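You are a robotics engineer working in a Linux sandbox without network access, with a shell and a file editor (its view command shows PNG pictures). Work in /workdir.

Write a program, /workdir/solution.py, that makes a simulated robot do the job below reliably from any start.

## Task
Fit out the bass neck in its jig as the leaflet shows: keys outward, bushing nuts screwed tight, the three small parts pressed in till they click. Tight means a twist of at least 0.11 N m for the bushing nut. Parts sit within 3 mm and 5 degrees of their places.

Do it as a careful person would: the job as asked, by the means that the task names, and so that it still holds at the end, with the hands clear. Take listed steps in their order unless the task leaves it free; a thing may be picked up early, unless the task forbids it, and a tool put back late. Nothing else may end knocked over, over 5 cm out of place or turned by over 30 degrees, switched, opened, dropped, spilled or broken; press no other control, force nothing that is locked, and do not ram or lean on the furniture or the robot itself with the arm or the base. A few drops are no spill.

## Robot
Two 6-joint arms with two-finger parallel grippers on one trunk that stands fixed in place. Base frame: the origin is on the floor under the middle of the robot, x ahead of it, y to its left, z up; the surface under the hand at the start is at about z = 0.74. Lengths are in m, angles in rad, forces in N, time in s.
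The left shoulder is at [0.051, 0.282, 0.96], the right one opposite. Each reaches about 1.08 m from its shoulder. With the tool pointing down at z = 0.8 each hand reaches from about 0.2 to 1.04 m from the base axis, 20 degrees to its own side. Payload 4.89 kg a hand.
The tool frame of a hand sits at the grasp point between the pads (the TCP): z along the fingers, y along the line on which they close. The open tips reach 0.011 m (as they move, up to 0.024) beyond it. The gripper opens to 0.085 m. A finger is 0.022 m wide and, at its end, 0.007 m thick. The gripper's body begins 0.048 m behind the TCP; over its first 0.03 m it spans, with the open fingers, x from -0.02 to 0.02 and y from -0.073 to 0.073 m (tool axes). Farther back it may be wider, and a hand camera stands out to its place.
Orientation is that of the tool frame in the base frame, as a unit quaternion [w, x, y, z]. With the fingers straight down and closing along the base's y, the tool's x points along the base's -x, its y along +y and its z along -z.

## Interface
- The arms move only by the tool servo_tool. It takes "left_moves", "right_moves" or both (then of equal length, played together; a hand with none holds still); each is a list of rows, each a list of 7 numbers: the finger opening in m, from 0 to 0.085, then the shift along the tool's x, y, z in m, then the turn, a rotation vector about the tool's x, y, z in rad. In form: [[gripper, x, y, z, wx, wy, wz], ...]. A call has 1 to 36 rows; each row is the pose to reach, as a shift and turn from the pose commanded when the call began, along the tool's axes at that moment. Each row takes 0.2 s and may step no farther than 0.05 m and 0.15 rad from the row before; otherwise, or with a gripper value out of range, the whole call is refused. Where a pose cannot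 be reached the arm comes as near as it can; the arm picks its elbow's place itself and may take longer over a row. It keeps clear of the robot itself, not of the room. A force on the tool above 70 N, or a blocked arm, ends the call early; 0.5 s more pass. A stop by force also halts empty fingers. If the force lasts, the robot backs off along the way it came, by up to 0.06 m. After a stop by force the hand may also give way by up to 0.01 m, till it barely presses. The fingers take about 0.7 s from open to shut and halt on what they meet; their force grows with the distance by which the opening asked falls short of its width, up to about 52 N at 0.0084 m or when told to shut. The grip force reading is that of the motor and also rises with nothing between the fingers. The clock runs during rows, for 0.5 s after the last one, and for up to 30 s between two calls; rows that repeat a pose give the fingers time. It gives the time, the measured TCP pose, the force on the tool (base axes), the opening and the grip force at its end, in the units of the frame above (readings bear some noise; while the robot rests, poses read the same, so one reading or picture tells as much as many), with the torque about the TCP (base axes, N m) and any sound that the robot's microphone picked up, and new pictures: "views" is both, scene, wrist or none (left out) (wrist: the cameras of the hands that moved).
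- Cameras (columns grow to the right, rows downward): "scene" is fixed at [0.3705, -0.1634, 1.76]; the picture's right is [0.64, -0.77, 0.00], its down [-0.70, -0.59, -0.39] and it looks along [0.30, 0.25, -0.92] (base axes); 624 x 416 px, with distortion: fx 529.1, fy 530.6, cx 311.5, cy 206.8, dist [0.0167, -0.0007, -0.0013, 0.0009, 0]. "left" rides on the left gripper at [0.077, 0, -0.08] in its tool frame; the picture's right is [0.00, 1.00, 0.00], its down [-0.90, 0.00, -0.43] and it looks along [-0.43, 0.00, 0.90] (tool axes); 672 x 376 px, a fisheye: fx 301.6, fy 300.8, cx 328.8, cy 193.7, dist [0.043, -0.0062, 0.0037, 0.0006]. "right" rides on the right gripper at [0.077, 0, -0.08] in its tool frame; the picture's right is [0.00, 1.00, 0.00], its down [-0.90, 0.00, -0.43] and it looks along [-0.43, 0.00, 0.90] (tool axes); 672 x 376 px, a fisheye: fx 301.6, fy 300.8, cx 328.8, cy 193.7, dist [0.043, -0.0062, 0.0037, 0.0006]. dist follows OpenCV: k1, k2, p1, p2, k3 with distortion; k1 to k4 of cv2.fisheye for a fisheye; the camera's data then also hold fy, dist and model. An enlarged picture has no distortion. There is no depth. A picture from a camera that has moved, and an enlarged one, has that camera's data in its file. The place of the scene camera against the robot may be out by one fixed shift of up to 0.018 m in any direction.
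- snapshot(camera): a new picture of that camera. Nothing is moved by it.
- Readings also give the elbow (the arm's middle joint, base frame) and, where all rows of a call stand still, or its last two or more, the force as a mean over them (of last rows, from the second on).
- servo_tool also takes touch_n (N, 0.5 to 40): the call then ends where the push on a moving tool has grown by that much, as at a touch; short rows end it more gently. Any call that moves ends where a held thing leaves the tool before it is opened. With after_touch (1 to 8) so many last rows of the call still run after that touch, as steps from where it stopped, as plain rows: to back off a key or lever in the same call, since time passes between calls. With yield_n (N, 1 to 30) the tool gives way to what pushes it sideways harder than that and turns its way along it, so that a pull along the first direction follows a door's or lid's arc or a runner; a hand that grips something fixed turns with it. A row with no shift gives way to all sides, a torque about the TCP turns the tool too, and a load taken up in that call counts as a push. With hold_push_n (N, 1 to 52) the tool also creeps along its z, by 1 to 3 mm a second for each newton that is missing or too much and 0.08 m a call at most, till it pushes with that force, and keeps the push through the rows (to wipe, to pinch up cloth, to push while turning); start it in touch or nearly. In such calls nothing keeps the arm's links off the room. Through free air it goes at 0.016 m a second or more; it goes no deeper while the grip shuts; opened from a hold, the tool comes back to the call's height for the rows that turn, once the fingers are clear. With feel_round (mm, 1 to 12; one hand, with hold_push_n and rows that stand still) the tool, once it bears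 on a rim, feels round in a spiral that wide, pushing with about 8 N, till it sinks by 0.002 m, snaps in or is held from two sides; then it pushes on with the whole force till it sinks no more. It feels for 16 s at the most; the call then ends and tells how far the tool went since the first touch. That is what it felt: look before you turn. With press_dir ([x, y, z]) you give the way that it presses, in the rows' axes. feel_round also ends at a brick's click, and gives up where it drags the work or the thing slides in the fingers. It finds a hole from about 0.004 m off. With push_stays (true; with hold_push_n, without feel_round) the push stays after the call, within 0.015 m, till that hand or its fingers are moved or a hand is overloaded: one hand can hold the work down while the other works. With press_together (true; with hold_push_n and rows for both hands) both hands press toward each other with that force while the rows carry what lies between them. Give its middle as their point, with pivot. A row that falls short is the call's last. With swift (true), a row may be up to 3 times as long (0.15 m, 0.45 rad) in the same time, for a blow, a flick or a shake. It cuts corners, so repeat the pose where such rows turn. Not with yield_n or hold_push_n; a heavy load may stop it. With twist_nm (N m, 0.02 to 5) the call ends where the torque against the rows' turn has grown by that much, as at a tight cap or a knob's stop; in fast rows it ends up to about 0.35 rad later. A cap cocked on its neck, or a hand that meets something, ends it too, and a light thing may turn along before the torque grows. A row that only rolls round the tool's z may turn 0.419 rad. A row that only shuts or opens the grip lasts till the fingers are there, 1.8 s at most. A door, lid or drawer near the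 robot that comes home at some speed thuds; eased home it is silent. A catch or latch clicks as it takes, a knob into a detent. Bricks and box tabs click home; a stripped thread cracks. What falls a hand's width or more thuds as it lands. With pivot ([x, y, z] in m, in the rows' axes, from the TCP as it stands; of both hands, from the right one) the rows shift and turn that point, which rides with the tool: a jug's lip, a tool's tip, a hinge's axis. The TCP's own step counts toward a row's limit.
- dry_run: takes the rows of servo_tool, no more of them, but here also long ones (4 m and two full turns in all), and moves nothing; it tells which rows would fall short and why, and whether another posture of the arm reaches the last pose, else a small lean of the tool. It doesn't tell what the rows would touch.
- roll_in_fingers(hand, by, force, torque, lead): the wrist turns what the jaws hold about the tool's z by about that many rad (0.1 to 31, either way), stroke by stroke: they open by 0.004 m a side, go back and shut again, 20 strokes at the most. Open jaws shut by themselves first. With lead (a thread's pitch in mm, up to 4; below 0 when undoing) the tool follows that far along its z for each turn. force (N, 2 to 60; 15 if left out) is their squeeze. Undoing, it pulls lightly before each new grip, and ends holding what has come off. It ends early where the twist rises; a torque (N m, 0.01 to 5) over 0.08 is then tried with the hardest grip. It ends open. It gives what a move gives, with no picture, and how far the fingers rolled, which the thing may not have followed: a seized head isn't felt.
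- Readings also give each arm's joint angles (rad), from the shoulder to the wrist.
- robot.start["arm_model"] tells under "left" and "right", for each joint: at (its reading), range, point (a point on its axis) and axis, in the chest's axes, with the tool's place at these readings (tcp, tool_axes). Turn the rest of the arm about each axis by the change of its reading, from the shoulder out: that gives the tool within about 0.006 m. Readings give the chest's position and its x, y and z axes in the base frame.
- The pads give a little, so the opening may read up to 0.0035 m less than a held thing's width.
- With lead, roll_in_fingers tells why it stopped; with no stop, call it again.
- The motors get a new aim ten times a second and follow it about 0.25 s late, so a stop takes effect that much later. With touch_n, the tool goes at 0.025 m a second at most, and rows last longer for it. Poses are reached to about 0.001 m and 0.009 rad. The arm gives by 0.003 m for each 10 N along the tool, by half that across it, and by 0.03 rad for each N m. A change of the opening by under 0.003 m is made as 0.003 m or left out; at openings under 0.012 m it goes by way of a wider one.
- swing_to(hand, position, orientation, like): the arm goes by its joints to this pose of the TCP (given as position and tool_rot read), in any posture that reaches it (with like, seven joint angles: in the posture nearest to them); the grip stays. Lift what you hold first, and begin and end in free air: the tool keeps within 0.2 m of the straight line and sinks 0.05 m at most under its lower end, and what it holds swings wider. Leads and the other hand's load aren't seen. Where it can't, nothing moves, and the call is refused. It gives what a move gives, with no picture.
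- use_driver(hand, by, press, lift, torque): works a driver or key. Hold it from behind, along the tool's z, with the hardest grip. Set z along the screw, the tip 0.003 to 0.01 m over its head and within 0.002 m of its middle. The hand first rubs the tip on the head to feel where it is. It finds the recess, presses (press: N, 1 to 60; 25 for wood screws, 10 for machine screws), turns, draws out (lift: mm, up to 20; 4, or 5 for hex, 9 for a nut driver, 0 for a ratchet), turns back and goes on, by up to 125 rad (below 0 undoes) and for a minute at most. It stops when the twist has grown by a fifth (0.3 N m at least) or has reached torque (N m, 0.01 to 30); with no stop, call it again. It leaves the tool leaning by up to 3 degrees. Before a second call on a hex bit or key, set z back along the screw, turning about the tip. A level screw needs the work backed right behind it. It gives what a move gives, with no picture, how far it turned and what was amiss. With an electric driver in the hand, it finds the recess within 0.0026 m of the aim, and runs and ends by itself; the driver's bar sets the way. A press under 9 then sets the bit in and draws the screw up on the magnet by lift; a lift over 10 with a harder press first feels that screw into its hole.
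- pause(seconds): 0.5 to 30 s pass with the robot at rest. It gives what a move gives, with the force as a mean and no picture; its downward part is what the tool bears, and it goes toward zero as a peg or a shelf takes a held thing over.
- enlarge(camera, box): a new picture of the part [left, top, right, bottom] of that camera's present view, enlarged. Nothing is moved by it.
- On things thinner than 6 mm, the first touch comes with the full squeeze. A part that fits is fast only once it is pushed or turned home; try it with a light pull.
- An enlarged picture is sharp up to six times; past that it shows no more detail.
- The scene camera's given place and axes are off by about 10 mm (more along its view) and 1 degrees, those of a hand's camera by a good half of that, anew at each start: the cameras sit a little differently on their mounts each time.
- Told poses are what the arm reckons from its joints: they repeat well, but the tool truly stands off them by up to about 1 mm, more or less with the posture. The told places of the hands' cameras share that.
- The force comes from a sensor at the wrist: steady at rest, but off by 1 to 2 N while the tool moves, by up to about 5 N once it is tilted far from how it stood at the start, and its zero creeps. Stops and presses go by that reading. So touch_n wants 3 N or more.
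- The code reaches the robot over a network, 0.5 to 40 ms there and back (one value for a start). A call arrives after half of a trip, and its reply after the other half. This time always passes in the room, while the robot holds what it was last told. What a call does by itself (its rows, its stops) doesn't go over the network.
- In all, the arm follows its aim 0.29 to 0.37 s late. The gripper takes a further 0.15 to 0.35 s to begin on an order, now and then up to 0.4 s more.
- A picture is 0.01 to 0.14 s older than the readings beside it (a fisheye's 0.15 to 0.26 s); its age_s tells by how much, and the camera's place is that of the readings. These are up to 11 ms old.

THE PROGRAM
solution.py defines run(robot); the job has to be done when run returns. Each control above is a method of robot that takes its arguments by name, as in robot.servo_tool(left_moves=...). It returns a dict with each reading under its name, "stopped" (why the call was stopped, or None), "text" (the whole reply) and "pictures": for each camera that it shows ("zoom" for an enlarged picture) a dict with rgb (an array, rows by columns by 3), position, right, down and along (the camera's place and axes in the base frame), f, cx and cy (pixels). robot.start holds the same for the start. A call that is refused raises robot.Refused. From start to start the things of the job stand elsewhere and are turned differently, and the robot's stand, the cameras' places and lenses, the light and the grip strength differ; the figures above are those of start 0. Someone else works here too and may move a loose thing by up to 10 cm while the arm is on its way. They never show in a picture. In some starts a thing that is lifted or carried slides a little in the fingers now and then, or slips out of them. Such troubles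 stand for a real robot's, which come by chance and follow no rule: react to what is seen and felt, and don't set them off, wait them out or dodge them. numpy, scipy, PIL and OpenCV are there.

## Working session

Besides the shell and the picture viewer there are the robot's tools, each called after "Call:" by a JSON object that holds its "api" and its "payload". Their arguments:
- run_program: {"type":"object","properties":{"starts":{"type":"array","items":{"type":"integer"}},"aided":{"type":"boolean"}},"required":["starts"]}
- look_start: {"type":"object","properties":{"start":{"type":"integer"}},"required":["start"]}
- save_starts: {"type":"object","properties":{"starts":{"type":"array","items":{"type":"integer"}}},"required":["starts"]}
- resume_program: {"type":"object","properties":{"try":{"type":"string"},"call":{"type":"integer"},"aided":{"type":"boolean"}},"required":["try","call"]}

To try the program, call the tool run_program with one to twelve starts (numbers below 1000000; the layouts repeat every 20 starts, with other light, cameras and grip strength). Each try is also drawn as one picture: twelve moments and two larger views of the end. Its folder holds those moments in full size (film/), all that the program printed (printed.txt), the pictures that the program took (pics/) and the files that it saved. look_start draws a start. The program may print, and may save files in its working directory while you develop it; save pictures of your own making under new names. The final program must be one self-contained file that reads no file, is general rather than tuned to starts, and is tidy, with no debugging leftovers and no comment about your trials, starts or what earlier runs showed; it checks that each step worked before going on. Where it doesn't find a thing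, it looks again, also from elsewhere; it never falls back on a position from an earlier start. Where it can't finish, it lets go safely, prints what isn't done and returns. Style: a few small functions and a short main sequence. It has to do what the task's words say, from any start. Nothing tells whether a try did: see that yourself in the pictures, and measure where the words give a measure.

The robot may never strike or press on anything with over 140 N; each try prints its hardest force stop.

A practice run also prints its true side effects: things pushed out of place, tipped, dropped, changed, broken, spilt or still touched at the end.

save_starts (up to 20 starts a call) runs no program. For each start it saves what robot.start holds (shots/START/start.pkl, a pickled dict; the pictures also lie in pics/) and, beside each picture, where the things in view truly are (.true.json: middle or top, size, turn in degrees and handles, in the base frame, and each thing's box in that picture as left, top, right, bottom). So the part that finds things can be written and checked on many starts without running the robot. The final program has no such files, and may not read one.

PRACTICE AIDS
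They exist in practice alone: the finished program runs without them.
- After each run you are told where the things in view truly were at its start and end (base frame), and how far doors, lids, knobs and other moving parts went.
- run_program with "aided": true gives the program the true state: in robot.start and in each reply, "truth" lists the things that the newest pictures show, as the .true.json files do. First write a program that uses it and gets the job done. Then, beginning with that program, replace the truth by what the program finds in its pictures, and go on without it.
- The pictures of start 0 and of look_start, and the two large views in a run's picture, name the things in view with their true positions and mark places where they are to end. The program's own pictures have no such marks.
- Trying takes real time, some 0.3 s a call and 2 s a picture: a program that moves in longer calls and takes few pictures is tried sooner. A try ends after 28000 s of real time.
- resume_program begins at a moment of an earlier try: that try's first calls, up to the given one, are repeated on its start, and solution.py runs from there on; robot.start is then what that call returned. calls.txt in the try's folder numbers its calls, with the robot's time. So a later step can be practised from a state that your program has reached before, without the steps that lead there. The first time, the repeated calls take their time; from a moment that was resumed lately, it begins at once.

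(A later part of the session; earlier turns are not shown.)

```bash
cd /workdir && cat src/a_geometry.py src/b_shapes.py
```

```text
"""Fit out a bass neck in its jig, in the order of the leaflet.

Things are found by fitting the edges of their solid models to pictures from the hand cameras.
A pose is a 4 x 4 matrix in metres; the models are drawn in millimetres.
"""
from dataclasses import dataclass
from functools import lru_cache
from itertools import product

import cv2
import numpy as np
from numpy.linalg import inv, norm
from scipy import fft
from scipy.ndimage import gaussian_filter, maximum_filter
from scipy.optimize import least_squares
from scipy.spatial import ConvexHull
from scipy.spatial.transform import Rotation

MM = 1e-3
TABLE = 0.74
X, Y, Z = np.eye(3)
DOWN = np.diag([-1.0, 1.0, -1.0])


class Trouble(Exception):
    """A step has not gone as it should."""
def log(*a, **k): print('   ', *a, **k)  #D
def snap(*a, **k): pass  #D
def checkpoint(*a, **k): pass  #D
def mm(v): return (np.asarray(v) * 1e3).round(1)  #D
def pp(T): return f"{mm(T[:3, 3])} yaw {np.degrees(yaw_of(T)):.1f} tilt {np.degrees(tilt_of(T)):.1f}"  #D


# ---------------------------------------------------------------- poses

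def rot(vector):
    return Rotation.from_rotvec(vector).as_matrix()


def rotvec(R):
    return Rotation.from_matrix(R[:3, :3]).as_rotvec()


def pose(p=(0, 0, 0), R=np.eye(3)):
    T = np.eye(4)
    T[:3, :3], T[:3, 3] = R, p
    return T


def apply(T, points):
    return np.asarray(points) @ T[:3, :3].T + T[:3, 3]


def raised(T, height):
    return pose(height * Z) @ T


def turned(T, point, vector):
    return pose(point, rot(vector)) @ pose(-point) @ T


def wrap(angle):
    return (angle + np.pi) % (2 * np.pi) - np.pi


def yaw_of(T):
    return np.arctan2(T[1, 0] - T[0, 1], T[0, 0] + T[1, 1])


def swing(a, b):
    """The shortest rotation vector that takes the unit vector a to b."""
    axis = np.cross(a, b)
    return np.arctan2(norm(axis), a @ b) * (axis / norm(axis) if norm(axis) > 1e-9 else X)


def tilt_of(T):
    return np.arccos(np.clip(T[2, 2], -1, 1))


def gap(A, B):
    """The distance and the angle between two poses."""
    return norm(A[:3, 3] - B[:3, 3]), norm(rotvec(inv(A) @ B))


def tool_pose(p, yaw=0.0, pitch=0.0):
    """Fingers down and the camera behind them as seen along yaw; pitch swings the fingers ahead."""
    return pose(p, rot(yaw * Z) @ rot(-pitch * Y) @ DOWN)


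# ---------------------------------------------------------------- models

def ring(radius, at=(0, 0), corners=24, phase=0.0):
    a = (np.arange(corners) + phase) * 2 * np.pi / corners
    return radius * np.c_[np.cos(a), np.sin(a)] + at


def rect(x0, x1, y0, y1):
    return np.array([[x0, y0], [x1, y0], [x1, y1], [x0, y1]], float)


def mirrored(half):
    return np.r_[half, np.array(half)[::-1] * [1, -1]]


def level(outline, z):
    return np.c_[outline, np.full(len(outline), z)]


def prism(outline, z0, z1):
    return np.r_[level(outline, z0), level(outline, z1)]


def box(x0, x1, y0, y1, z0, z1):
    return prism(rect(x0, x1, y0, y1), z0, z1)


def lathe(*profile):
    return np.concatenate([level(ring(radius), z) for radius, z in profile])


def rounded_box(a, b, height, radius):
    steps = np.linspace(0, np.pi / 2, 4)
    ball = [[np.cos(u) * np.cos(w), np.cos(u) * np.sin(w), np.sin(u)] for u in steps for w in steps]
    corner = radius * (np.array(ball) - 1) + [a, b, height / 2]
    return np.concatenate([corner * signs for signs in product((1, -1), repeat=3)]) + height / 2 * Z


def hull_edges(points):
    """Ends, the two face normals and the sharpness of every edge of a convex solid."""
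    hull = ConvexHull(points)
    for i, (corners, neighbours) in enumerate(zip(hull.simplices, hull.neighbors)):
        for k, j in enumerate(neighbours):
            m, n = hull.equations[i, :3], hull.equations[j, :3]
            if j > i and m @ n < 0.9999:
                yield points[corners[k - 1]], points[corners[k - 2]], m, n, m @ n < 0.8


class Shape:
    """Convex solids, marks (outline, face normal) on them, and blocks that only hide and collide."""

    def __init__(self, solids=(), marks=(), blocks=(), pitch=1.3):
        self.points = np.concatenate([*solids, *blocks]) * MM
        self.middle = (self.points.min(0) + self.points.max(0)) / 2
        self.radius = norm(self.points - self.middle, axis=1).max()
        self.planes = [np.unique(ConvexHull(p).equations.round(5), axis=0) * [1, 1, 1, MM]
                       for p in [*solids, *blocks]]
        lines = [edge for solid in solids for edge in hull_edges(solid)]
        lines += [(a, b, n, n, True) for loop, n in marks for a, b in zip(loop, np.roll(loop, -1, 0))]
        samples = []
        for a, b, m, n, sharp in lines:
            count = int(np.ceil(norm(b - a) / pitch))
            samples += [[*(a + (b - a) * (i + 0.5) / count) * MM, *(b - a) / count * MM, *m, *n, sharp]
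                        for i in range(count)]
        self.samples = np.reshape(samples, (-1, 13))

    def hides(self, points, eye):
        """Which points the shape hides from the eye, all in its own frame."""
        rays = (eye - points) / norm(eye - points, axis=1)[:, None]
        hidden = np.zeros(len(points), bool)
        for planes in self.planes:
            rate = rays @ planes[:, :3].T + 1e-12
            cross = -(points @ planes[:, :3].T + planes[:, 3] + 0.1 * MM) / rate
            hidden |= np.where(rate < 0, cross, 0).max(1).clip(0) < np.where(rate > 0, cross, 9).min(1)
        return hidden

    def edges(self, eye):
        """Middles and spans of the pieces of edge that the eye sees."""
        s = self.samples
        first, second = (np.sum((eye - s[:, :3]) * s[:, k:k + 3], 1) > 0 for k in (6, 9))
        s = s[np.where(s[:, 12] > 0, first | second, first ^ second)]
        s = s[~self.hides(s[:, :3], eye)]
        return s[:, :3], s[:, 3:6]

    def distance(self, points, lift=1.0):
        """About how far each point lies outside; with lift, height over a top face counts more."""
        return np.min([((points @ p[:, :3].T + p[:, 3]) * np.where(p[:, 2] > 0.95, lift, 1)).max(1)
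                       for p in self.planes], axis=0)


POSTS = [(-26, 25), (-26, -25), (26, 25), (26, -25)]


def jig_shape():
    pockets = [rect(x - 13.55, x + 13.55, y - 13.55, y + 13.55) for x, y in POSTS]
    plate = rect(-62.7, 62.1, -92, 92)
    marks = [(level(o, z), Z) for o in [*pockets, plate] for z in (18, 24)]
    marks += [(level(rect(62.1, 440, -40, 40), 12), Z)]
    blocks = [prism(plate, 0, 18), box(62, 440, -40, 40, 0, 12), box(390, 430, -38, 38, 12, 32),
              box(390, 430, -38, -29.5, 32, 44), box(390, 430, 29.5, 38, 32, 44)]
    blocks += [box(a, b, -92, 92, 18, 24) for a, b in ((-62.7, -39.55), (-12.45, 12.45), (39.55, 62.1))]
    blocks += [box(-62.7, 62.1, a, b, 18, 24) for a, b in ((-92, -38.55), (-11.45, 11.45), (38.55, 92))]
    return Shape([], marks, blocks, pitch=3)


def neck_shape():
    paddle = np.array([(66, 33.5), (56, 37.3), (46, 38.8), (16, 38.8), (-19, 40.5), (-34, 39.5), (-46, 36.5),
                       (-56, 31), (-60.3, 23.5), (-60.6, 15), (-51, -23), (-46, -32), (-39, -36.8), (-24, -39),
                       (46, -38.8), (56, -37.3), (66, -33.5)])
    throat = mirrored([(66, 33.5), (76, 27.5), (86, 23.3), (99.3, 21)])
    frets = 112 + 508 * (1 - 2 ** (-np.arange(18) / 12))
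    dots = [((frets[n - 1] + frets[n]) / 2, y) for n, y in ((3, 0), (5, 0), (7, 0), (9, 0), (12, 11), (12, -11), (15, 0))]
    face = [np.r_[throat[3::-1], paddle[1:-1], throat[:3:-1]], ring(2.85, (52, 0)), rect(72.5, 89.5, -3.75, 3.75)]
    marks = [(level(o, 14.3), Z) for o in face + [ring(7.45, at) for at in POSTS]]
    inlays = [ring(3, at, 12) for at in dots] + [rect(x - 0.8, x + 0.8, -21, 21) for x in frets[1:]]
    marks += [(level(o, 24.7), Z) for o in inlays]
    solids = [prism(mirrored([(112, 21.5), (442, 28)]), 20.5, 24.4), box(99.5, 105, -21.4, 21.4, 17.5, 20.4)]
    blocks = [prism(paddle, 0, 14.2), prism(throat * [1, 0.9], 0, 14.2), box(99.3, 112, -21.4, 21.4, 0, 17.4),
              prism(mirrored([(112, 21.5), (442, 28)]), 0, 20.5)]
    return Shape(solids, marks, blocks, pitch=2)


def head_shape():
    key = mirrored([(30.3, 3), (33, 7.6), (38, 11.1), (44, 13.4), (50, 14.2), (54.5, 13), (57.5, 8.6), (58.8, 3)])
    shaft, boss = (lathe((r, a), (r, b))[:, [0, 2, 1]] + 7 * Z for r, a, b in ((2.3, 18.3, 30.3), (3.2, 13, 18.3)))
    return Shape([rounded_box(13, 13, 14, 1.5), lathe((6.85, 14), (6.85, 17.6), (4.75, 20.2)),
                  lathe((4.75, 20.2), (4.75, 51), (3.5, 53)), prism(key[:, ::-1], 6.8, 8.7), shaft, boss],
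                 [(level(rect(-12.3, 12.3, -12.3, 12.3), 13.9), Z)])


def nut_shape():
    solids = [lathe((6.85, 0), (6.85, 4.6)), lathe((10.95, 4.6), (10.95, 5.5)),
              prism(ring(9.25, corners=6, phase=0.5), 5.5, 15.4)]
    return Shape(solids, [(level(ring(5.2), 15.4), Z), (level(ring(5.2), 0), -Z)])


def string_nut_shape():
    notches = [(y - 1.2, y + 1.2) for y in (-16.5, -5.5, 5.5, 16.5)]
    marks = [(level(rect(-3, 3, a, b), 11), Z) for a, b in notches]
    marks += [(level(rect(a, b, 9.3, 11), 3 * s)[:, [2, 0, 1]], s * X) for a, b in notches for s in (1, -1)]
    return Shape([rounded_box(3, 21.4, 11, 0.5)], marks)


def cover_shape():
    outline = mirrored([(16.2, 11), (3.6, 10.9), (-2.9, 9.8), (-9.4, 8.5), (-13.9, 6.6), (-16.9, 3.7), (-18, 0.8)])
    return Shape([prism(outline, 5, 7.6), box(-7.7, 7.7, -3.1, 3.1, 0, 5)], [(level(outline * [0.96, 0.935], 8), Z)])


def retainer_shape():
    return Shape([lathe((1.5, 0), (2.35, 1), (2.35, 8)), lathe((5.95, 8), (5.95, 11)),
                  lathe((5.95, 11), (7.95, 12), (7.95, 18.3), (7.2, 19))])


def board_shape():
    pegs = [lathe((3.9, 12), (3.9, 19)) + [x, y, 0] for x, y in product((-26, 26), (-68, -20))]
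    rails = [box(-15, 15, y, y + 3, 12, 15) for y in (63.5, 73.5)] + [box(x, x + 4, 21, 31, 12, 18) for x in (11, 33)]
    holes = [(level(outline, 12), Z) for outline in (rect(15, 33, 22, 30), ring(2.8, (-30, 26), 12))]
    return Shape([box(-52, 52, -92, 92, 0, 12), *pegs, *rails], holes, pitch=2.5)


def tip_reach(opening):
    """How far the fingertips stand out beyond the TCP."""
    return np.interp(opening, [0, 0.02, 0.04, 0.06, 0.075, 0.085], [24.0, 24.2, 22.3, 18.9, 14.6, 10.9]) * MM


@lru_cache
def hand_shape(opening_mm, whole=False):
    """The fingers, which the hand's camera sees, or the whole hand."""
    g, e = opening_mm / 2, tip_reach(opening_mm * MM) / MM
    finger = [box(-11, 11, g, g + 7, e - 39, e), box(-8, 8, g + 7, g + 13.5, e - 39, e - 6),
              np.r_[level(rect(-14, 14, g, g + 31), e - 39), prism(rect(-19, 19, 6, 63 + g / 4), -92, -68)]]
    palm = np.r_[level(rect(-20, 20, -25, 25), -47), level(rect(-24, 24, -42, 42), -80)]
    body = [lathe((30, -80), (38, -95), (44, -260)), box(-54, -28, -18, 18, -135, -83), box(38, 101, -24, 24, -122, -77)]
    return Shape([palm, *finger] + [p * [1, -1, 1] for p in finger] + body * whole, pitch=6)
```

```bash
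cd /workdir && cat src/c_vision.py src/d_hand.py
```

```text
# ---------------------------------------------------------------- pictures

BINS = 8
CAMERA = pose([0.077, 0, -0.08], np.array([[0, -0.9026, -0.4305], [1, 0, 0], [0, -0.4305, 0.9026]]))


class View:
    """An enlarged picture with its camera, and what stands in the way in it."""

    def __init__(self, picture, told_axes, hand):
        self.rgb, self.f, self.centre = picture["rgb"], picture["f"], np.array([picture["cx"], picture["cy"]])
        axes = rot(rotvec(np.array([picture["right"], picture["down"], picture["along"]]).T))
        self.told_tool = pose(picture["position"] - told_axes @ CAMERA[:3, 3], told_axes)
        self.on_tool = pose(CAMERA[:3, 3], told_axes.T @ axes)
        self.fingers = hand_shape(round(hand.width / MM))
        self.place(hand.world, hand.mount)

    def place(self, world, mount):
        """Puts the camera where the corrections for its arm and for its mount say."""
        self.tool = world @ self.told_tool
        self.T = self.tool @ pose(self.on_tool[:3, 3] + mount[:3], rot(mount[3:]) @ self.on_tool[:3, :3])

    @property
    @lru_cache(12)
    def image(self):
        return cv2.GaussianBlur(np.sqrt(self.rgb.astype(np.float32) + 10), (0, 0), 0.8)

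    @property
    def eye(self):
        return self.T[:3, 3]

    def project(self, points):
        local = (np.asarray(points) - self.eye) @ self.T[:3, :3]
        return self.centre + self.f * local[..., :2] / np.maximum(local[..., 2:], 1e-3)

    def shows(self, points, margin=4):
        pixels = self.project(points)
        return np.all((pixels > margin) & (pixels < np.array(self.rgb.shape[1::-1]) - margin), axis=-1)

    def sample(self, image, points):
        pixels = self.project(points).astype(np.float32)
        return cv2.remap(image, pixels[..., 0], pixels[..., 1], cv2.INTER_LINEAR)

    def free(self, points, others=()):
        """Which points are in the picture and hidden neither by the hand nor by the others."""
        free = self.shows(points)
        for shape, T in [(self.fingers, self.tool), *others]:
            free &= ~shape.hides(apply(inv(T), points), apply(inv(T), self.eye))
        return free

    def outline(self, shape, T, others=()):
        """The visible edge points of a shape at T, with their pixels, normals and lengths in pixels."""
        points, spans = shape.edges(apply(inv(T), self.eye))
        free = self.free(apply(T, points), others)
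        points, spans = points[free], spans[free]
        pixels = self.project(apply(T, points))
        along = self.project(apply(T, points + spans)) - pixels
        length = norm(along, axis=1) + 1e-9
        return points, pixels, along[:, ::-1] * [1, -1] / length[:, None], length

    def nearest_edges(self, pixels, normals, reach):
        """The offset along each normal to the likeliest edge within reach, and its contrast."""
        if not len(pixels):
            return np.zeros(0), np.zeros(0)
        steps = np.arange(-reach - 1.5, reach + 1.6, 0.5)
        profile = 0
        for side in (-1, 0, 1):
            grid = (pixels + side * normals[:, ::-1] * [1, -1])[:, None] + normals[:, None] * steps[:, None]
            profile += cv2.remap(self.image, grid.astype(np.float32), None, cv2.INTER_LINEAR,
                                 borderMode=cv2.BORDER_REPLICATE) / 3
        slope = norm(profile[:, 4:] - profile[:, :-4], axis=2)
        before, here, after, steps = slope[:, :-2], slope[:, 1:-1], slope[:, 2:], steps[3:-3]
        merit = ((here > before) & (here >= after)) * np.sqrt(here.clip(0, 1.5)) * np.exp(-0.85 * (steps / reach) ** 2)
        best = np.arange(len(pixels)), merit.argmax(1)
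        bend = np.minimum(before[best] - 2 * here[best] + after[best], -1e-6)
        found = merit[best] > 0
        return (steps[best[1]] + 0.25 * (before[best] - after[best]) / bend) * found, here[best] * found

    def matches(self, shape, T, reach, others=()):
        """Model points, the pixels where their edges were found, their normals and weights."""
        points, pixels, normals, length = self.outline(shape, T, others)
        offset, contrast = self.nearest_edges(pixels, normals, reach)
        weight = np.sqrt((contrast / 0.6).clip(0, 1) * (length / 3).clip(0, 1))
        return points, pixels + normals * offset[:, None], normals, weight

    def misfit(self, T, points, pixels, normals):
        return np.sum((self.project(apply(T, points)) - pixels) * normals, 1)

    def slopes(self, points, normals):
        """How the offset along each normal grows with a shift of its point."""
        local = (points - self.eye) @ self.T[:3, :3]
        inward = -np.sum(normals * local[:, :2], 1) / local[:, 2]
        return self.f / local[:, 2:] * np.c_[normals, inward] @ self.T[:3, :3].T

    def pixels_per_mm(self, point):
        return self.f * MM / norm(point - self.eye)

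    @lru_cache(8)
    def field(self, shrink):
        """For each direction, how much more of an edge there is at each pixel than round about it."""
        image = cv2.resize(self.image, None, fx=1 / shrink, fy=1 / shrink, interpolation=cv2.INTER_AREA)
        du, dv = (cv2.Sobel(image, -1, k, 1 - k, scale=0.25) for k in (1, 0))
        uu, uv, vv = (np.einsum("ijk,ijk->ij", a, b) for a, b in ((du, du), (du, dv), (dv, dv)))
        angle, strength = np.arctan2(2 * uv, uu - vv), (uu + vv) / (uu + vv + 0.25)
        maps = []
        for k in range(BINS):
            edge = strength * np.exp(5 * (np.cos(angle - 2 * np.pi * k / BINS) - 1)).astype(np.float32)
            edge = cv2.GaussianBlur(cv2.dilate(edge, np.ones((3, 3))), (0, 0), 0.8)
            maps.append((100 * (edge - 0.7 * cv2.blur(edge, (21, 21)))).round().astype(np.int8))
        return np.array(maps)

    def scores(self, shape, T, shifts, others=()):
        """The length of the shape's edges, in millimetres, that the view bears out at each shift, and their whole length."""
        points, pixels, normals, length = self.outline(shape, T, others)
        scale = self.pixels_per_mm(apply(T, shape.middle))
        shrink = max(1, round(scale / 2))
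        field = self.field(shrink)
        u, v = (((pixels[:, [k]] + self.slopes(apply(T, points), np.eye(2)[[k] * len(points)]) @ shifts.T + 0.5) / shrink)
                .astype(int).clip(0, field.shape[2 - k] - 1) for k in (0, 1))
        bins = np.round(np.arctan2(normals[:, 1], normals[:, 0]) / np.pi * BINS).astype(int) % BINS
        return length / scale @ field[bins[:, None], v, u] / 100, length.sum() / scale


def square(half, pitch):
    ticks = np.arange(-half, half + pitch / 2, pitch)
    return level(list(product(ticks, ticks)), 0)


def ranked(entries):
    return sorted(entries, key=lambda entry: -entry[0])


def scan(views, shape, poses, shifts, others=()):
    """Each pose at the best of the shifts, with its score; the best first."""
    found = []
    for T in poses:
        seen, whole = (sum(terms) for terms in zip(*(view.scores(shape, T, shifts, others) for view in views)))
        found.append((seen.max() / (whole + 10), pose(shifts[seen.argmax()]) @ T))
    return ranked(found)


def climb(views, shape, T, stride, sizes, others=()):
    """The score and the pose that strides in height, roll, pitch and yaw lead to from T."""
    for size in sizes:
        moves = size * np.multiply(list(product((0, -1, 1), repeat=4)), stride)
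        poses = [raised(turned(T, apply(T, shape.middle), T[:3, :3] @ move[1:]), move[0]) for move in moves]
        score, T = scan(views, shape, poses, square(size * stride[0], size * stride[0] / 5), others)[0]
    return score, T


LYING = np.array([20 * MM, 20 * MM, 0.01 * MM, 1e-4, 1e-4, 1])
RESTING = np.array([20 * MM, 20 * MM, 0.7 * MM, 0.04, 0.04, 1])
AFLOAT = np.array([20 * MM, 20 * MM, 10 * MM, 0.01, 0.01, 0.1])
ASLANT = np.array([20 * MM, 20 * MM, 20 * MM, 0.2, 0.2, 1])


def refine(views, shape, T, slack=LYING, reaches=(3, 2, 1.2, 0.7, 0.4), others=(), frame=None):
    """The pose near T that fits the views best. Slack is how far it may shift and turn along
    the axes of frame; reaches, in millimetres, how far off an edge may lie in each round."""
    frame = pose(apply(T, shape.middle)) if frame is None else frame
    local, change = inv(frame) @ T, np.zeros(6)
    for reach in reaches:
        pixels = [max(2, reach * view.pixels_per_mm(apply(T, shape.middle))) for view in views]
        found = [view.matches(shape, T, wide, others) for view, wide in zip(views, pixels)]
        for _ in range(3):
            rows, errors = [np.diag(1 / slack)], [change / slack]
            for view, wide, (points, targets, normals, weight) in zip(views, pixels, found):
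                error = view.misfit(T, points, targets, normals)
                weight = weight / np.hypot(1, 3 * error / wide) * 2 / wide
                slope = view.slopes(apply(T, points), normals) @ frame[:3, :3]
                lever = apply(inv(frame) @ T, points) - change[:3]
                rows.append(np.c_[slope, np.cross(lever, slope)] * weight[:, None])
                errors.append(error * weight)
            change -= np.linalg.lstsq(np.concatenate(rows), np.concatenate(errors), rcond=None)[0]
            T = frame @ pose(change[:3], rot(change[3:])) @ local
    return T


def evidence(views, shape, T, others=(), reach=0.5):
    """The share of the shape's visible edges that the views bear out, from 0 to 1."""
    seen = total = 0
    for view in views:
        _, pixels, normals, length = view.outline(shape, T, others)
        scale = view.pixels_per_mm(apply(T, shape.middle))
        wide = max(1.5, reach * scale)
        offset, contrast = view.nearest_edges(pixels, normals, wide)
        seen += length @ ((contrast / 0.6).clip(0, 1) * np.exp(-(offset / wide) ** 2)) / scale
        total += length.sum() / scale
    return seen / (total + 10)


# ---------------------------------------------------------------- hands

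OPEN = 0.085
CRUISE = TABLE + 0.14


def aim(target, distance, yaw, lean):
    """The tool pose whose camera sees the target clear of the fingers, along yaw, leaning from the vertical."""
    sight = rot(yaw * Z) @ rot(-lean * Y) @ -Z
    R = tool_pose((0, 0, 0), yaw, lean - 0.22)[:3, :3]
    return pose(target - distance * sight - R @ CAMERA[:3, 3], R)


class Hand:
    """One arm with its gripper and camera. Its poses are in the frame that both hands share."""

    def __init__(self, robot, side):
        self.robot, self.side, self.reply = robot, side, robot.start
        model, turning = robot.start["arm_model"][side], [0, 1, 3, 4, 5, 6]
        chest = pose(robot.start["chest position"], np.array(robot.start["chest axes"]).T)
        self.joints = apply(chest, np.array(model["point"])[turning])
        self.axes = np.array(model["axis"])[turning] @ chest[:3, :3].T
        self.rest_angles = np.array(model["at"])[turning]
        self.rest = chest @ pose(model["tcp"], np.array(model["tool_axes"]).T)
        self.sign = np.sign(self.joints[0, 1])
        self.world, self.mount = np.eye(4), np.zeros(6)
        self.offsets = [robot.start["pictures"][side]["position"] - apply(self.reading, CAMERA[:3, 3])]
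        self.opening, self.commanded, self.load, self.heard = OPEN, self.told, None, ""

    def read(self, name):
        return np.array(self.reply[f"{self.side}_{name}"])

    @property
    def reading(self):
        return pose(self.read("position"), Rotation.from_quat(self.read("tool_rot")[[1, 2, 3, 0]]).as_matrix())

    @property
    def told(self):
        """The reading, less the offset by which it stands off the camera's told place."""
        return pose(np.mean(self.offsets, 0)) @ self.reading

    @property
    def T(self):
        return self.world @ self.told

    @property
    def width(self):
        return float(self.read("grip_width"))

    @property
    def holds(self):
        return self.width > self.opening + 2.5 * MM

    def heading(self, T):
        """The direction in which the arm stands out to reach T."""
        out = (T[:3, 3] - 0.26 * T[:3, 2] - self.joints[0])[:2]
        return np.arctan2(out[1], out[0]) + self.sign * np.arcsin(min(1, 0.133 / norm(out)))

    def coordinates(self, T):
        """Position, lean and yaw of T, the yaw counted as the last joint would turn."""
        lean = swing(-Z, T[:3, 2])
        yaw, heading = yaw_of(rot(-lean) @ T[:3, :3] @ DOWN), self.heading(T)
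        return np.r_[T[:3, 3], lean, heading + wrap(yaw - heading)]

    def chain(self, angles):
        T, points, axes = np.eye(4), [], []
        for point, axis, R in zip(self.joints, self.axes, rot(self.axes * (angles - self.rest_angles)[:, None])):
            points.append(apply(T, point))
            axes.append(T[:3, :3] @ axis)
            T = T @ pose(point - R @ point, R)
        return T @ self.rest, np.array(points), np.array(axes)

    def wrist_at(self, T):
        """The places of the wrist's joints at T, or None where the arm is not at ease there."""
        heading = self.heading(T)
        q = np.array([-self.sign * heading, 0.4, 1.6, 2.0, 1.57, self.sign * (self.coordinates(T)[6] - heading)])
        for _ in range(20):
            F, points, axes = self.chain(q)
            error = np.r_[T[:3, 3] - F[:3, 3], rotvec(T @ inv(F))]
            if abs(error).max() < 1e-3:
                return points[3:] if 0.35 < q[2] < 2.78 and 0.4 < q[4] < 2.74 and abs(q[5]) < 2.9 else None
            J = np.c_[np.cross(axes, F[:3, 3] - points), axes].T
            step = J.T @ np.linalg.solve(J @ J.T + 1e-4 * np.eye(6), error)
            q += step / max(1, 2 * abs(step).max())
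        return None

    def reaches(self, *poses):
        return all(self.wrist_at(T) is not None for T in poses)

    def play(self, path, **options):
        """Runs through the told poses of path; tells whether nothing stopped the hand."""
        while path:
            shares = int(np.ceil(max(np.divide(gap(self.commanded, path[0]), (0.045, 0.145)))))
            first = inv(self.commanded) @ path[0]
            steps = [pose(first[:3, 3] * k / shares, rot(rotvec(first) * k / shares)) for k in range(1, shares)][:15]
            steps, path = steps + [inv(self.commanded) @ T for T in path[:20]], path[20:]
            rows = [[float(v) for v in (self.opening, *T[:3, 3], *rotvec(T))] for T in steps]
            self.reply = self.robot.servo_tool(**{f"{self.side}_moves": rows}, views="none", **options)
            self.heard += str(self.reply.get("heard", ""))
            if self.reply.get("heard") or self.reply["stopped"] and "as much as was asked" not in str(self.reply["stopped"]): log("  [", str(self.reply["stopped"])[:150], "| heard", self.reply.get("heard", ""), "]")  #D
            self.commanded = self.commanded @ steps[-1]
            distance, angle = gap(self.commanded, self.told)
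            if self.reply["stopped"] or distance > 3 * MM or angle > 0.03:
                self.commanded = self.told
            if self.load and "left the tool" in str(self.reply["stopped"]):
                raise Trouble(f"the {self.load.thing.kind.name} has slipped out")
            if self.reply["stopped"]:
                return False
        return True

    def path(self, *goals, step=0.035):
        """Told poses that ease from one goal to the next."""
        poses, a = [], self.coordinates(self.commanded)
        for goal in goals:
            b = self.coordinates(inv(self.world) @ goal)
            count = int(np.ceil(1.5 * max(norm((b - a)[:3]) / step, (norm((b - a)[3:6]) + abs(b - a)[6]) / 0.14, 0.1)))
            t = np.arange(1, count + 1)[:, None] / count
            poses += [pose(c[:3], rot(c[3:6]) @ rot(c[6] * Z) @ DOWN) for c in a + (b - a) * t * t * (3 - 2 * t)]
            a = b
        return poses

    def move(self, *goals, step=0.035, rest=0, **options):
        path = self.path(*goals, step=step)
        return self.play(path + path[-1:] * rest, **options)

    def travel(self, goal, rest=2):
        """Goes to the goal above everything that lies on the bench."""
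        here = self.world @ self.commanded
        if gap(here, goal)[0] < 0.03 and gap(here, goal)[1] < 0.2:
            return self.move(goal, rest=rest)
        way = [raised(T, max(0, CRUISE - T[2, 3])) for T in (here, goal)]
        return self.move(*way, goal, rest=rest)

    def settle(self, goal, within=0.3 * MM):
        """Goes to the goal; the joints stick and slip, so it takes a few nudges to stand right over it."""
        self.move(goal, step=0.01, rest=2)
        for _ in range(8):
            miss = (goal[:3, 3] - self.T[:3, 3]) * [1, 1, 0]
            if norm(miss) < within:
                break
            self.play([pose(0.6 * miss) @ self.commanded] * 2)

    def rise(self, by, step=0.01, up=Z, **options):
        """Moves up or down from where the hand is aimed; tells whether nothing stopped it."""
        count = int(np.ceil(abs(by) / step + 1e-9))
        return self.play([pose(up * by * (k + 1) / count) @ self.commanded for k in range(count)], **options)

    def touch_down(self, height, step=1.5 * MM, force=4, up=Z):
        """Goes down to a height; tells whether the hand met something on the way."""
        return not self.rise(height - self.T[2, 3], step, up, touch_n=force)

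    def push(self, force):
        self.play([self.commanded] * 6, hold_push_n=force)
        self.commanded = self.told

    def roll(self, by, **options):
        """Turns what the fingers hold; tells whether it has come tight."""
        self.reply = self.robot.roll_in_fingers(hand=self.side, by=by, **options)
        self.opening, self.commanded = self.width, self.told
        log("rolled", self.reply.get("fingers rolled"), self.reply["stopped"], self.reply.get("heard", ""))  #D
        return "rose to the torque" in str(self.reply["stopped"])

    def grip(self, opening):
        self.opening = float(np.clip(opening, 0, OPEN))
        self.play([self.commanded] * 4)

    def look(self, target, span):
        """An enlarged picture that takes in about span metres round the target."""
        lens = self.robot.start["pictures"][self.side]
        sight = apply(inv(self.T @ pose(self.mount[:3]) @ CAMERA), target)
        off = np.arctan2(norm(sight[:2]), sight[2])
        bent = off * (1 + lens["dist"] @ off ** np.array([2, 4, 6, 8]))
        middle = [lens["cx"], lens["cy"]] + lens["f"] * bent * sight[:2] / (norm(sight[:2]) + 1e-9)
        size = np.array(lens["rgb"].shape[1::-1])
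        half = np.clip(lens["f"] * np.arctan(span / 2 / norm(sight)), size[0] / 12, size[0] / 3) * np.array([1, 0.5])
        middle = np.clip(middle, half, size - half)
        box = [int(v) for v in (*(middle - half), *(middle + half))]
        picture = self.robot.enlarge(camera=self.side, box=box)["pictures"]["zoom"]
        self.offsets.append(picture["position"] - apply(self.reading, CAMERA[:3, 3]))
        return View(picture, self.told[:3, :3], self)
```

```bash
cd /workdir && cat src/e_jig.py src/f_bench.py src/g_survey.py
```

```text
# ---------------------------------------------------------------- the bench from above

CELL = 3 * MM


def plan(views, middle, half, others=()):
    """A level grid round a point, the edges that the views show on it, as complex numbers
    whose angle is twice that of the edge's normal, and their strength in any direction."""
    x, y = (np.arange(-round(reach / CELL) * 2, round(reach / CELL) * 2 + 1) * CELL / 2 for reach in half)
    grid = middle + np.stack([*np.meshgrid(x, y), np.zeros((len(y), len(x)))], -1)
    total = strength = count = 0
    for view in views:
        seen = view.shows(grid)
        seen[seen] = view.free(grid[seen], others)
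        seen = cv2.erode(seen.astype(np.float32), np.ones((5, 5)))
        image = view.sample(cv2.GaussianBlur(view.image, (0, 0), 0.5 * view.pixels_per_mm(middle)), grid)
        edges = np.sum((cv2.Sobel(image, -1, 1, 0, scale=0.25) + 1j * cv2.Sobel(image, -1, 0, 1, scale=0.25)) ** 2, 2)
        edges *= seen / (abs(edges) + 0.5)
        total, strength, count = total + edges, strength + abs(edges), count + seen
    return grid[::2, ::2], total / np.maximum(count, 1), strength / np.maximum(count, 1)


def spot(views, shape, middle, half, others):
    """Poses on the table at which the outline of a big thing matches the views, the best first."""
    grid, edges, _ = plan(views, middle, half, others)
    edges = gaussian_filter(edges, 2)[::2, ::2]
    size = [fft.next_fast_len(n + round(shape.radius / CELL)) for n in edges.shape]
    spectrum, found = fft.fft2(edges, size), []
    points, spans = shape.edges(100 * Z)
    for yaw in np.radians(np.arange(0, 360, 2)):
        T = pose(R=rot(yaw * Z)) @ pose(-shape.middle * [1, 1, 0])
        along, stamp = spans @ T[:2, :3].T @ [1, 1j], np.zeros(size, np.complex64)
        cells = np.round(apply(T, points) / CELL).astype(int)
        np.add.at(stamp, (cells[:, 1] % size[0], cells[:, 0] % size[1]), -along ** 2 / (abs(along) + 1e-9))
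        score = fft.ifft2(spectrum * fft.fft2(stamp).conj()).real[:len(edges), :edges.shape[1]]
        found.append((score.max(), pose([*grid.reshape(-1, 3)[score.argmax(), :2], TABLE]) @ T))
    return [T for _, T in ranked(found)]


def find_big(views, shape, middle, half, slack=LYING, others=()):
    """The evidence for a big thing within half of the middle, and its pose."""
    fits = [refine(views, shape, T, slack, (6, 4, 3, 2, 1.5, 1))
            for T in spot(views, shape, middle, half, others)[:6]]
    return ranked((evidence(views, shape, T, reach=1), T) for T in fits)[0]


def find_aslant(views, shape, middle, half, others):
    """The same for a long thing that may lie across others."""
    fits = [(0, None)]
    for height, turn in product((0.015, 0.04), (0, np.pi)):
        if ranked(fits)[0][0] < 0.65:
            T = raised(spot(views, shape, middle + height * Z, half, others)[0], height + 0.01) if not turn else T
            near = sorted(views, key=lambda view: -view.shows(apply(T, shape.samples[:, :3])).sum())[:8]
            U = turned(T, apply(T, shape.middle), turn * Z)
            U = climb(near, shape, U, (8 * MM, 0.08, 0.03, 0.017), (2, 2, 1, 1, 0.5, 0.5))[1]
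            U = refine(near, shape, U, ASLANT, (3, 3, 2, 2, 1.5, 1))
            fits.append((evidence(near, shape, U, reach=1), U))
            log("  aslant", height, turn, f"{fits[-1][0]:.2f}", pp(U))  #D
    return ranked(fits)[0]


def calibrate(views, shape, guess):
    """The error of a camera's mount, and the pose of a level, fixed thing as that arm reckons it."""
    def misfits(x, found, slack):
        for view in views:
            view.place(np.eye(4), x[:6])
        T = guess @ pose(x[6:9], rot(x[9:]))
        return np.concatenate([view.misfit(T, *match[:3]) * match[3] for view, match in found] + [x / slack])

    x, poses = np.zeros(12), [scan([view], shape, [guess], square(0.024, 2 * MM))[0][1] for view in views]
    for height, reaches in ((0.01 * MM, (6, 4, 3, 2, 1.5, 1)), (2 * MM, (3, 2, 1.5, 1)), (2 * MM, (1.5, 1))):
        fits = [(view, refine([view], shape, T, AFLOAT, reaches)) for view, T in zip(views, poses)]
        found = [(view, view.matches(shape, T, 2)) for view, T in fits if evidence([view], shape, T, reach=1) > 0.7]
        if len(found) < 4:
            raise Trouble("the jig's plate is not seen well enough to measure by")
        terms = found, np.array([0.02] * 6 + [0.1, 0.1, height, 0.002, 0.002, 1])
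        x = least_squares(misfits, x, x_scale=0.01, args=terms).x
        x = least_squares(misfits, x, x_scale=0.01, args=terms, loss="cauchy", f_scale=0.5).x
        misfits(x, *terms)
        poses = [guess @ pose(x[6:9], rot(x[9:]))] * len(views)
    return x[:6], poses[0]


# ---------------------------------------------------------------- the things on the bench

ROUND = range(0, 360, 30)
ROOM = 4.5 * MM


@dataclass(eq=False)
class Kind:
    """A sort of thing, in millimetres and degrees.

    lies: its ways to rest, each a tilt, the side that is down, and the range of yaws that look different
    hold: for fitting, its width between the pads and the height of the fingertips
    places, yaws: the places along its x axis that suit that hold, the best first, and the yaws of the tool
    turns: the yaws at which it may be seated
    pivot: for standing it up, the place along its z axis, its width there, how far the fingertips
        pass that place and how far the hand leans
    entry: a shift along its base that sets it on the rim, how far over its seat it then stands,
        and how far it sinks at least when it goes in
    """
    name: str
    shape: Shape
    count: int = 1
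    lies: tuple = ()
    hold: tuple = ()
    places: tuple = (0,)
    yaws: tuple = (0, 180)
    turns: tuple = (0,)
    pivot: tuple = ()
    entry: tuple = ()

    @property
    def is_round(self):
        return len(self.yaws) > 2

    def grips(self):
        """The poses of the tool, in the thing's frame, in which it is held for fitting, with their merits."""
        width, tips = np.multiply(self.hold, MM)
        for place, yaw in product(self.places, self.yaws):
            yield -0.02 * abs(place - self.places[0]), tool_pose([place * MM, 0, tips + tip_reach(width)], np.radians(yaw))

    def rests(self, tilt, down, span):
        """The poses in which it rests in one way on the level z = 0, with its axis over the origin."""
        R = rot(np.radians(tilt) * Y) @ rot(-np.radians(down) * Z)
        T = pose([*-R[:2, 2] * self.shape.middle[2], -(self.shape.points @ R[2]).min()], R)
        step = min(0.3, 4.5 * MM / norm(apply(T, self.shape.points)[:, :2], axis=1).max())
        return [pose(R=rot(yaw * Z)) @ T for yaw in np.arange(0, np.radians(span), step)]


JIG = Kind("jig", jig_shape())
BOARD = Kind("parts board", board_shape())
NECK = Kind("bass neck", neck_shape(), hold=(47.4, 5), places=(225, 205, 245, 185, 265))
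HEAD = Kind("machine head", head_shape(), 4, ((0, 0, 360), (102, 0, 360), (102, 180, 360), (100, -90, 360)),
            hold=(9.5, 26), yaws=ROUND, pivot=(35, 9.5, 2.5, 25), entry=(-3.5, 6, 3))
NUT = Kind("bushing nut", nut_shape(), 4, ((0, 0, 60), (180, 0, 60), (109, 0, 360), (99, 30, 360), (55, 0, 360)),
           hold=(16, 7.5), yaws=range(30, 360, 60), turns=ROUND, pivot=(5, 21.9, 3, 25), entry=(-3.5, 29.3, 20))
STRING_NUT = Kind("string nut", string_nut_shape(), 1,
                  ((90, 0, 360), (0, 0, 180), (180, 0, 180), (90, 25, 360), (90, -25, 360)),
                  hold=(6, 7), yaws=(90, 270), turns=(0, 180), pivot=(5.5, 42.8, 0, 10), entry=(3.5, 6.4, 5))
COVER = Kind("truss rod cover", cover_shape(), 1, ((0, 0, 360), (180, 0, 360)),
             hold=(22, 4.5), places=(4,), pivot=(2.5, 6.2, 0, 40), entry=(-3.5, 5, 1.2))
RETAINER = Kind("string retainer", retainer_shape(), 1, ((0, 0, 1), (180, 0, 1), (90, 0, 360), (64, 0, 360)),
                hold=(15.9, 10), yaws=ROUND, turns=ROUND, pivot=(15, 15.9, 1.5, 29), entry=(-3.5, 8, 2))
PARTS = HEAD, NUT, STRING_NUT, COVER, RETAINER


@dataclass(eq=False)
class Thing:
    """A thing at its pose. Once it is in its seat, it tells the step, the hand and the grip that put it there."""
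    kind: Kind
    T: np.ndarray
    step: object = None
    hand: Hand = None
    grip: np.ndarray = None
    done: bool = False

    @property
    def middle(self):
        return apply(self.T, self.kind.shape.middle)

    @property
    def core(self):
        return apply(self.T, self.kind.shape.middle * Z)

    @property
    def points(self):
        return apply(self.T, self.kind.shape.points)

    @property
    def on_table(self):
        return self.T[2, 3] < TABLE + 4 * MM and tilt_of(self.T) < 0.04

    def distance(self, points):
        return self.kind.shape.distance(apply(inv(self.T), points))


class Bench:
    """Both hands, and what is known to lie before them."""

    def __init__(self, robot):
        self.hands, self.refused = [Hand(robot, "left"), Hand(robot, "right")], robot.Refused
        self.things, self.ground = [], np.array([[0.0, 0.2], [0.0, -0.2]])
        self.lost_at = self.neck_place = None

    def add(self, thing):
        """Notes a thing. The ground between the things and from them to the robot is taken to be clear."""
        self.things.append(thing)
        points = np.r_[self.ground, thing.points[:, :2], thing.points[:, :2] * [0, 1]]
        self.ground = points[ConvexHull(points).vertices]
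        if thing.kind is NECK and self.neck_place is None:
            self.neck_place = thing.T

    def drop(self, thing):
        self.things.remove(thing)
        self.lost_at = thing.middle

    def all(self, kind):
        return [thing for thing in self.things if thing.kind is kind]

    def one(self, kind):
        return self.all(kind)[0]

    def loose(self, kinds):
        return [thing for thing in self.things if thing.kind in kinds and not thing.step]

    def used_for(self, step):
        return next((thing for thing in self.things if thing.step is step), None)

    def solids(self, near, *but, within=0.12):
        """The shapes and poses of the things near a point."""
        return [(t.kind.shape, t.T) for t in self.things
                if t not in but and norm(t.middle - near) < t.kind.shape.radius + within]

    def levels(self, near):
        """The heights of the tops on which a part at this place may rest."""
        heights, tops = TABLE + np.arange(0, 0.06, 0.5 * MM), set()
        for place in near[:2] + np.r_[ring(0.012, corners=8), [[0, 0]]]:
            column = np.c_[np.tile(place, (len(heights), 1)), heights - 0.25 * MM]
            inside = np.any([t.distance(column) < 0 for t in self.things if t.kind not in PARTS], axis=0)
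            tops.add(heights[inside].max(initial=TABLE))
        return sorted(tops)

    def clearance(self, T, opening):
        """The least gap between a hand at T and the things, up to 2 cm."""
        hand = hand_shape(round(opening / MM), whole=True)
        points = apply(T, np.r_[hand.points, hand.samples[:, :3]])
        gaps = [0.02, 4 * (points[:, 2].min() - TABLE)]
        for shape, place in self.solids(T[:3, 3], within=0.2):
            local = apply(inv(place), points)
            local = local[np.all((local > shape.points.min(0) - 0.02) & (local < shape.points.max(0) + 0.02), 1)]
            if len(local):
                gaps += [shape.distance(local, 4).min(), hand.distance(apply(inv(T) @ place, shape.points), 4).min()]
        return min(gaps)

    def exposure(self, T, opening=OPEN):
        """How far a hand at T stands out over unknown ground. Tall things stand only behind the jig, leaning back."""
        points = apply(T, hand_shape(round(opening / MM), whole=True).points)
        fence, height = ConvexHull(self.ground).equations, points[:, 2] - TABLE
        out = (points[:, :2] @ fence[:, :2].T + fence[:, 2]).max(1)
        behind = points[:, 0] - self.one(JIG).points[:, 0].max()
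        return (np.where(height > 0.1, np.minimum(out, behind), out) - 0.3 * height).max()

    def ease(self, hand, T, opening):
        """How well a pose suits a hand, as a number up to 0; minus infinity where it will not do."""
        room = self.clearance(T, opening) if hand.reaches(T) else 0
        if room < 0.8 * MM:
            return -np.inf
        twist, across = hand.coordinates(T)[6] - hand.heading(T), -hand.sign * T[1, 3]
        return (200 * min(room - ROOM, 0) - 2500 * max(0, self.exposure(T, opening) - 0.005) ** 2
                - 0.03 * twist ** 2 - 0.5 * max(0, across))

    def nearest_first(self, point):
        return self.hands[::1 if point[1] > -0.05 else -1]

    def park(self, hand):
        home = tool_pose([0.42, 0.6 * hand.sign, 1.05])
        if gap(hand.T, home)[0] > 0.02:
            hand.travel(home, rest=0)

    def go(self, hand, goal):
        self.park(self.hands[hand is self.hands[0]])
        if not hand.travel(goal) or gap(hand.T, goal)[0] > 4 * MM:
            raise Trouble(f"the {hand.side} hand has not got to where it should: {hand.reply['stopped']}")


# ---------------------------------------------------------------- finding

LIKELY, CONFIRMED, SURE = 0.55, 0.78, 1.0


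def find_jig(bench, hand):
    """Finds the jig, and measures by it the camera's mount and the arm's offset."""
    for place in ((0.62, 0.1), (0.55, -0.15), (0.55, 0.3)):
        target = np.r_[place, TABLE]
        bench.go(hand, aim(target, 0.42, 0, 0.2))
        sure, guess = find_big([hand.look(target, 0.55)], JIG.shape, target + 0.024 * Z, (0.25, 0.3), AFLOAT)
        if sure > 0.7:
            break
    else:
        raise Trouble("the jig is not found")
    plate = apply(guess, 0.024 * Z)
    yaw = hand.heading(tool_pose(plate))
    stands = [tool_pose(plate + 0.2 * Z, yaw + a) for a in (2.35, 0.8, -0.8, -2.35)]
    stands += [tool_pose(plate + 0.06 * Z, yaw + a) for a in (-2.35, -0.8, 0.8, 2.35)]
    stands += [tool_pose(plate + 0.13 * Z + side * Y, yaw) for side in (-0.09, 0.09)]
    stands += [aim(plate, 0.24, yaw + a, 0.8) for a in (-0.7, 0.7)]
    views = [hand.look(plate, 0.25) for T in stands if hand.reaches(T) and hand.move(T, rest=2)]
    hand.mount, T = calibrate(views, JIG.shape, guess)
    if not bench.things:
        bench.add(Thing(JIG, pose([*T[:2, 3], TABLE], rot(yaw_of(T) * Z))))
    hand.world = pose(bench.one(JIG).T[:3, 3] - T[:3, 3])


def look_at(bench, target, span, distance, yaws):
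    """A picture of a place, from the steepest stand that is safe, or no picture."""
    for (farther, lean), hand, yaw in product(((1, 0.3), (1.2, 0.55), (1.5, 0.8)), bench.nearest_first(target), yaws):
        T = aim(target, distance * farther, yaw, lean)
        if bench.exposure(T, hand.opening) < 0 and hand.reaches(T):
            bench.go(hand, T)
            return [hand.look(target, span)]
    return []


def look_round(bench, target, span):
    """Pictures of a place from its left and from its right."""
    return sum((look_at(bench, target, span, 0.2, side * np.array([0.9, 0.5, 1.4])) for side in (1, -1)), [])


def survey(bench, middle, half, yaw):
    """Pictures that cover the bench within half of the middle."""
    views = []
    along, across = (np.linspace(0.1 - reach, reach - 0.1, int(np.ceil(reach / 0.07)) - 1) for reach in half)
    for k, y in enumerate(across):
        for x in along[::(-1) ** k]:
            views += look_at(bench, middle + [x, y, 0], 0.33, 0.3, [yaw])
    return views


def spots(bench, views, middle, half):
    """Places where the views show a small cluster of edges that no known big thing explains, the likeliest first."""
    grid, _, busy = plan(views, middle, half)
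    busy = busy[::2, ::2]
    known = np.zeros(busy.shape, np.uint8)
    for thing in bench.things:
        if thing.kind not in PARTS:
            points = apply(thing.T, thing.kind.shape.samples[:, :3])
            for u, v in np.round((points - grid[0, 0])[:, :2] / CELL).astype(int):
                cv2.circle(known, (int(u), int(v)), 1, 1, -1)
    busy *= 1 - known
    lump = gaussian_filter(busy, 2.8) - gaussian_filter(busy, 9)
    peaks = (lump == maximum_filter(lump, 7)) & (lump > 0.08)
    return grid[peaks][np.argsort(-lump[peaks])]


def judge(views, kind, T, others):
    """The merit of a part at T, and that part. It is high where the views bear the part out better than
    right beside it, and nil where the part would lie inside something."""
    shape, thing = kind.shape, Thing(kind, T)
    if any(other.distance(apply(inv(place), thing.points)).min() < -3 * MM for other, place in others):
        return 0, thing
    along = np.cross(np.cross(Z, T[:3, 1]), Z)
    sides = [side / norm(side) for side in (along, -along, np.cross(along, Z), np.cross(Z, along))]
    beside = max(evidence(views, shape, pose(side * (np.ptp(thing.points @ side) + 2 * MM)) @ T, others) for side in sides)
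    score = scan(views[:2], shape, [T], np.zeros((1, 3)), others)[0][0]
    return score + evidence(views, shape, T, others) - 0.5 * beside, thing


def identify(bench, views, kinds, near, spread, leaning=False):
    """The merit of the part that best explains what the views show near a point, and that part.
    With leaning, it may also rest otherwise than it would on a level top."""
    others, levels, fits = bench.solids(near, within=0.07), bench.levels(near), [(0, None)]
    views = [view for view in views if view.free(near + level(ring(0.015, corners=4), 0)).all()]
    views = sorted(views, key=lambda view: norm(view.project(near) - view.centre))[:4]
    for rank, kind in product(range(5), kinds):
        if not views or rank >= len(kind.lies) or fits[0][0] > SURE:
            continue
        poses = [pose([*near[:2], height]) @ T for height in levels for T in kind.rests(*kind.lies[rank])]
        shifts = square(min(spread, kind.shape.radius - 4 * MM), 1.5 * MM)
        for score, T in scan(views[:2], kind.shape, poses, shifts, others)[:2]:
            for U in (T, turned(T, apply(T, kind.shape.middle), np.pi * Z)) if score > 0.15 else ():
                U = refine(views, kind.shape, U, RESTING, (2, 1.4, 1, 0.7, 0.4), others)
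                fits = ranked([*fits, judge(views, kind, U, others)])
    for merit, thing in fits[:4]:
        if leaning and merit > 0 and fits[0][0] < SURE:
            kind, turn = thing.kind, min(0.15, 2.5 * MM / thing.kind.shape.radius)
            T = climb(views, kind.shape, thing.T, (2 * MM, turn, turn, turn), (2, 2, 1, 1, 0.5), others)[1]
            merit, thing = judge(views, kind, refine(views, kind.shape, T, ASLANT, (1, 0.7, 0.4), others), others)
            fits = ranked([*fits, (merit - 0.12, thing)])
    return fits[0]


def examine(bench, kinds, near):
    """Looks closely at a place; notes and gives the part that lies there, if there is one."""
    views = look_round(bench, near, 0.12)
    merit, thing = identify(bench, views, kinds, near, 0.012, leaning=True)
    log("examine", f"{merit:.2f}", thing and (thing.kind.name, pp(thing.T)), [v.n for v in views])  #D
    if merit < CONFIRMED:
        return None
    if tilt_of(thing.T) < 0.07:
        thing.T = turned(thing.T, thing.middle, swing(thing.T[:3, 2], Z))
    bench.add(thing)
    return thing


def missing(bench, kinds):
    return [kind for kind in kinds if len(bench.all(kind)) < kind.count]


def find_neck_and_board(bench, views, kinds, middle, half):
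    for kind in missing(bench, kinds):
        terms, others = (views, kind.shape, middle + 0.005 * Z, half), bench.solids(middle, within=1)
        sure, T = find_big(*terms, others=others)
        log("big", kind.name, f"{sure:.2f}", pp(T))  #D
        if kind is NECK and sure < 0.7:
            sure, T = ranked([(sure, T), find_aslant(*terms, others)])[0]
        if sure > 0.55:
            bench.add(Thing(kind, T))


def find_parts(bench, views, kinds, middle, half):
    """Examines the spots that look much like a missing part, and then those that look a little like one."""
    def worth_a_look(near):
        parts = [thing for thing in bench.things if thing.kind in PARTS]
        return missing(bench, kinds) and all(t.distance([[*near[:2], t.middle[2]]]) > 6 * MM for t in parts)

    def look_closer(guess):
        examine(bench, sorted(missing(bench, kinds), key=lambda kind: kind is not guess.kind), guess.core)

    doubts = []
    for near in filter(worth_a_look, spots(bench, views, middle, half)):
        merit, guess = identify(bench, views, missing(bench, kinds), near, 0.02)
        if merit > LIKELY: log("spot", f"{merit:.2f}", guess.kind.name, pp(guess.T))  #D
        if merit > 0.85:
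            look_closer(guess)
        elif merit > LIKELY:
            doubts.append((merit, guess))
    for _, guess in ranked(doubts)[:10]:
        if worth_a_look(guess.core):
            look_closer(guess)


def search(bench, kinds):
    """Looks for what is missing: round the place of the last loss, then all over the bench, from three sides."""
    middle = bench.one(JIG).T[:3, 3] + [-0.03, -0.14, 0.01]
    areas = [(middle, np.array([0.3, 0.5]), yaw) for yaw in (0, 0.6, -0.6)]
    if bench.lost_at is not None and NECK not in missing(bench, kinds):
        areas.insert(0, (np.r_[bench.lost_at[:2], middle[2]], np.array([0.15, 0.15]), 0))
    for middle, half, yaw in areas:
        views = survey(bench, middle, half, yaw) if missing(bench, kinds) else []
        if views:
            log("survey", len(views), [v.n for v in views[:1]])  #D
            find_neck_and_board(bench, views, [kind for kind in kinds if kind not in PARTS], middle, half + 0.06)
            find_parts(bench, views, [kind for kind in kinds if kind in PARTS], middle, half + 0.03)


def take_stock(bench):
    for hand in bench.hands[::-1]:
        find_jig(bench, hand)
    search(bench, (NECK, BOARD, *PARTS))
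```

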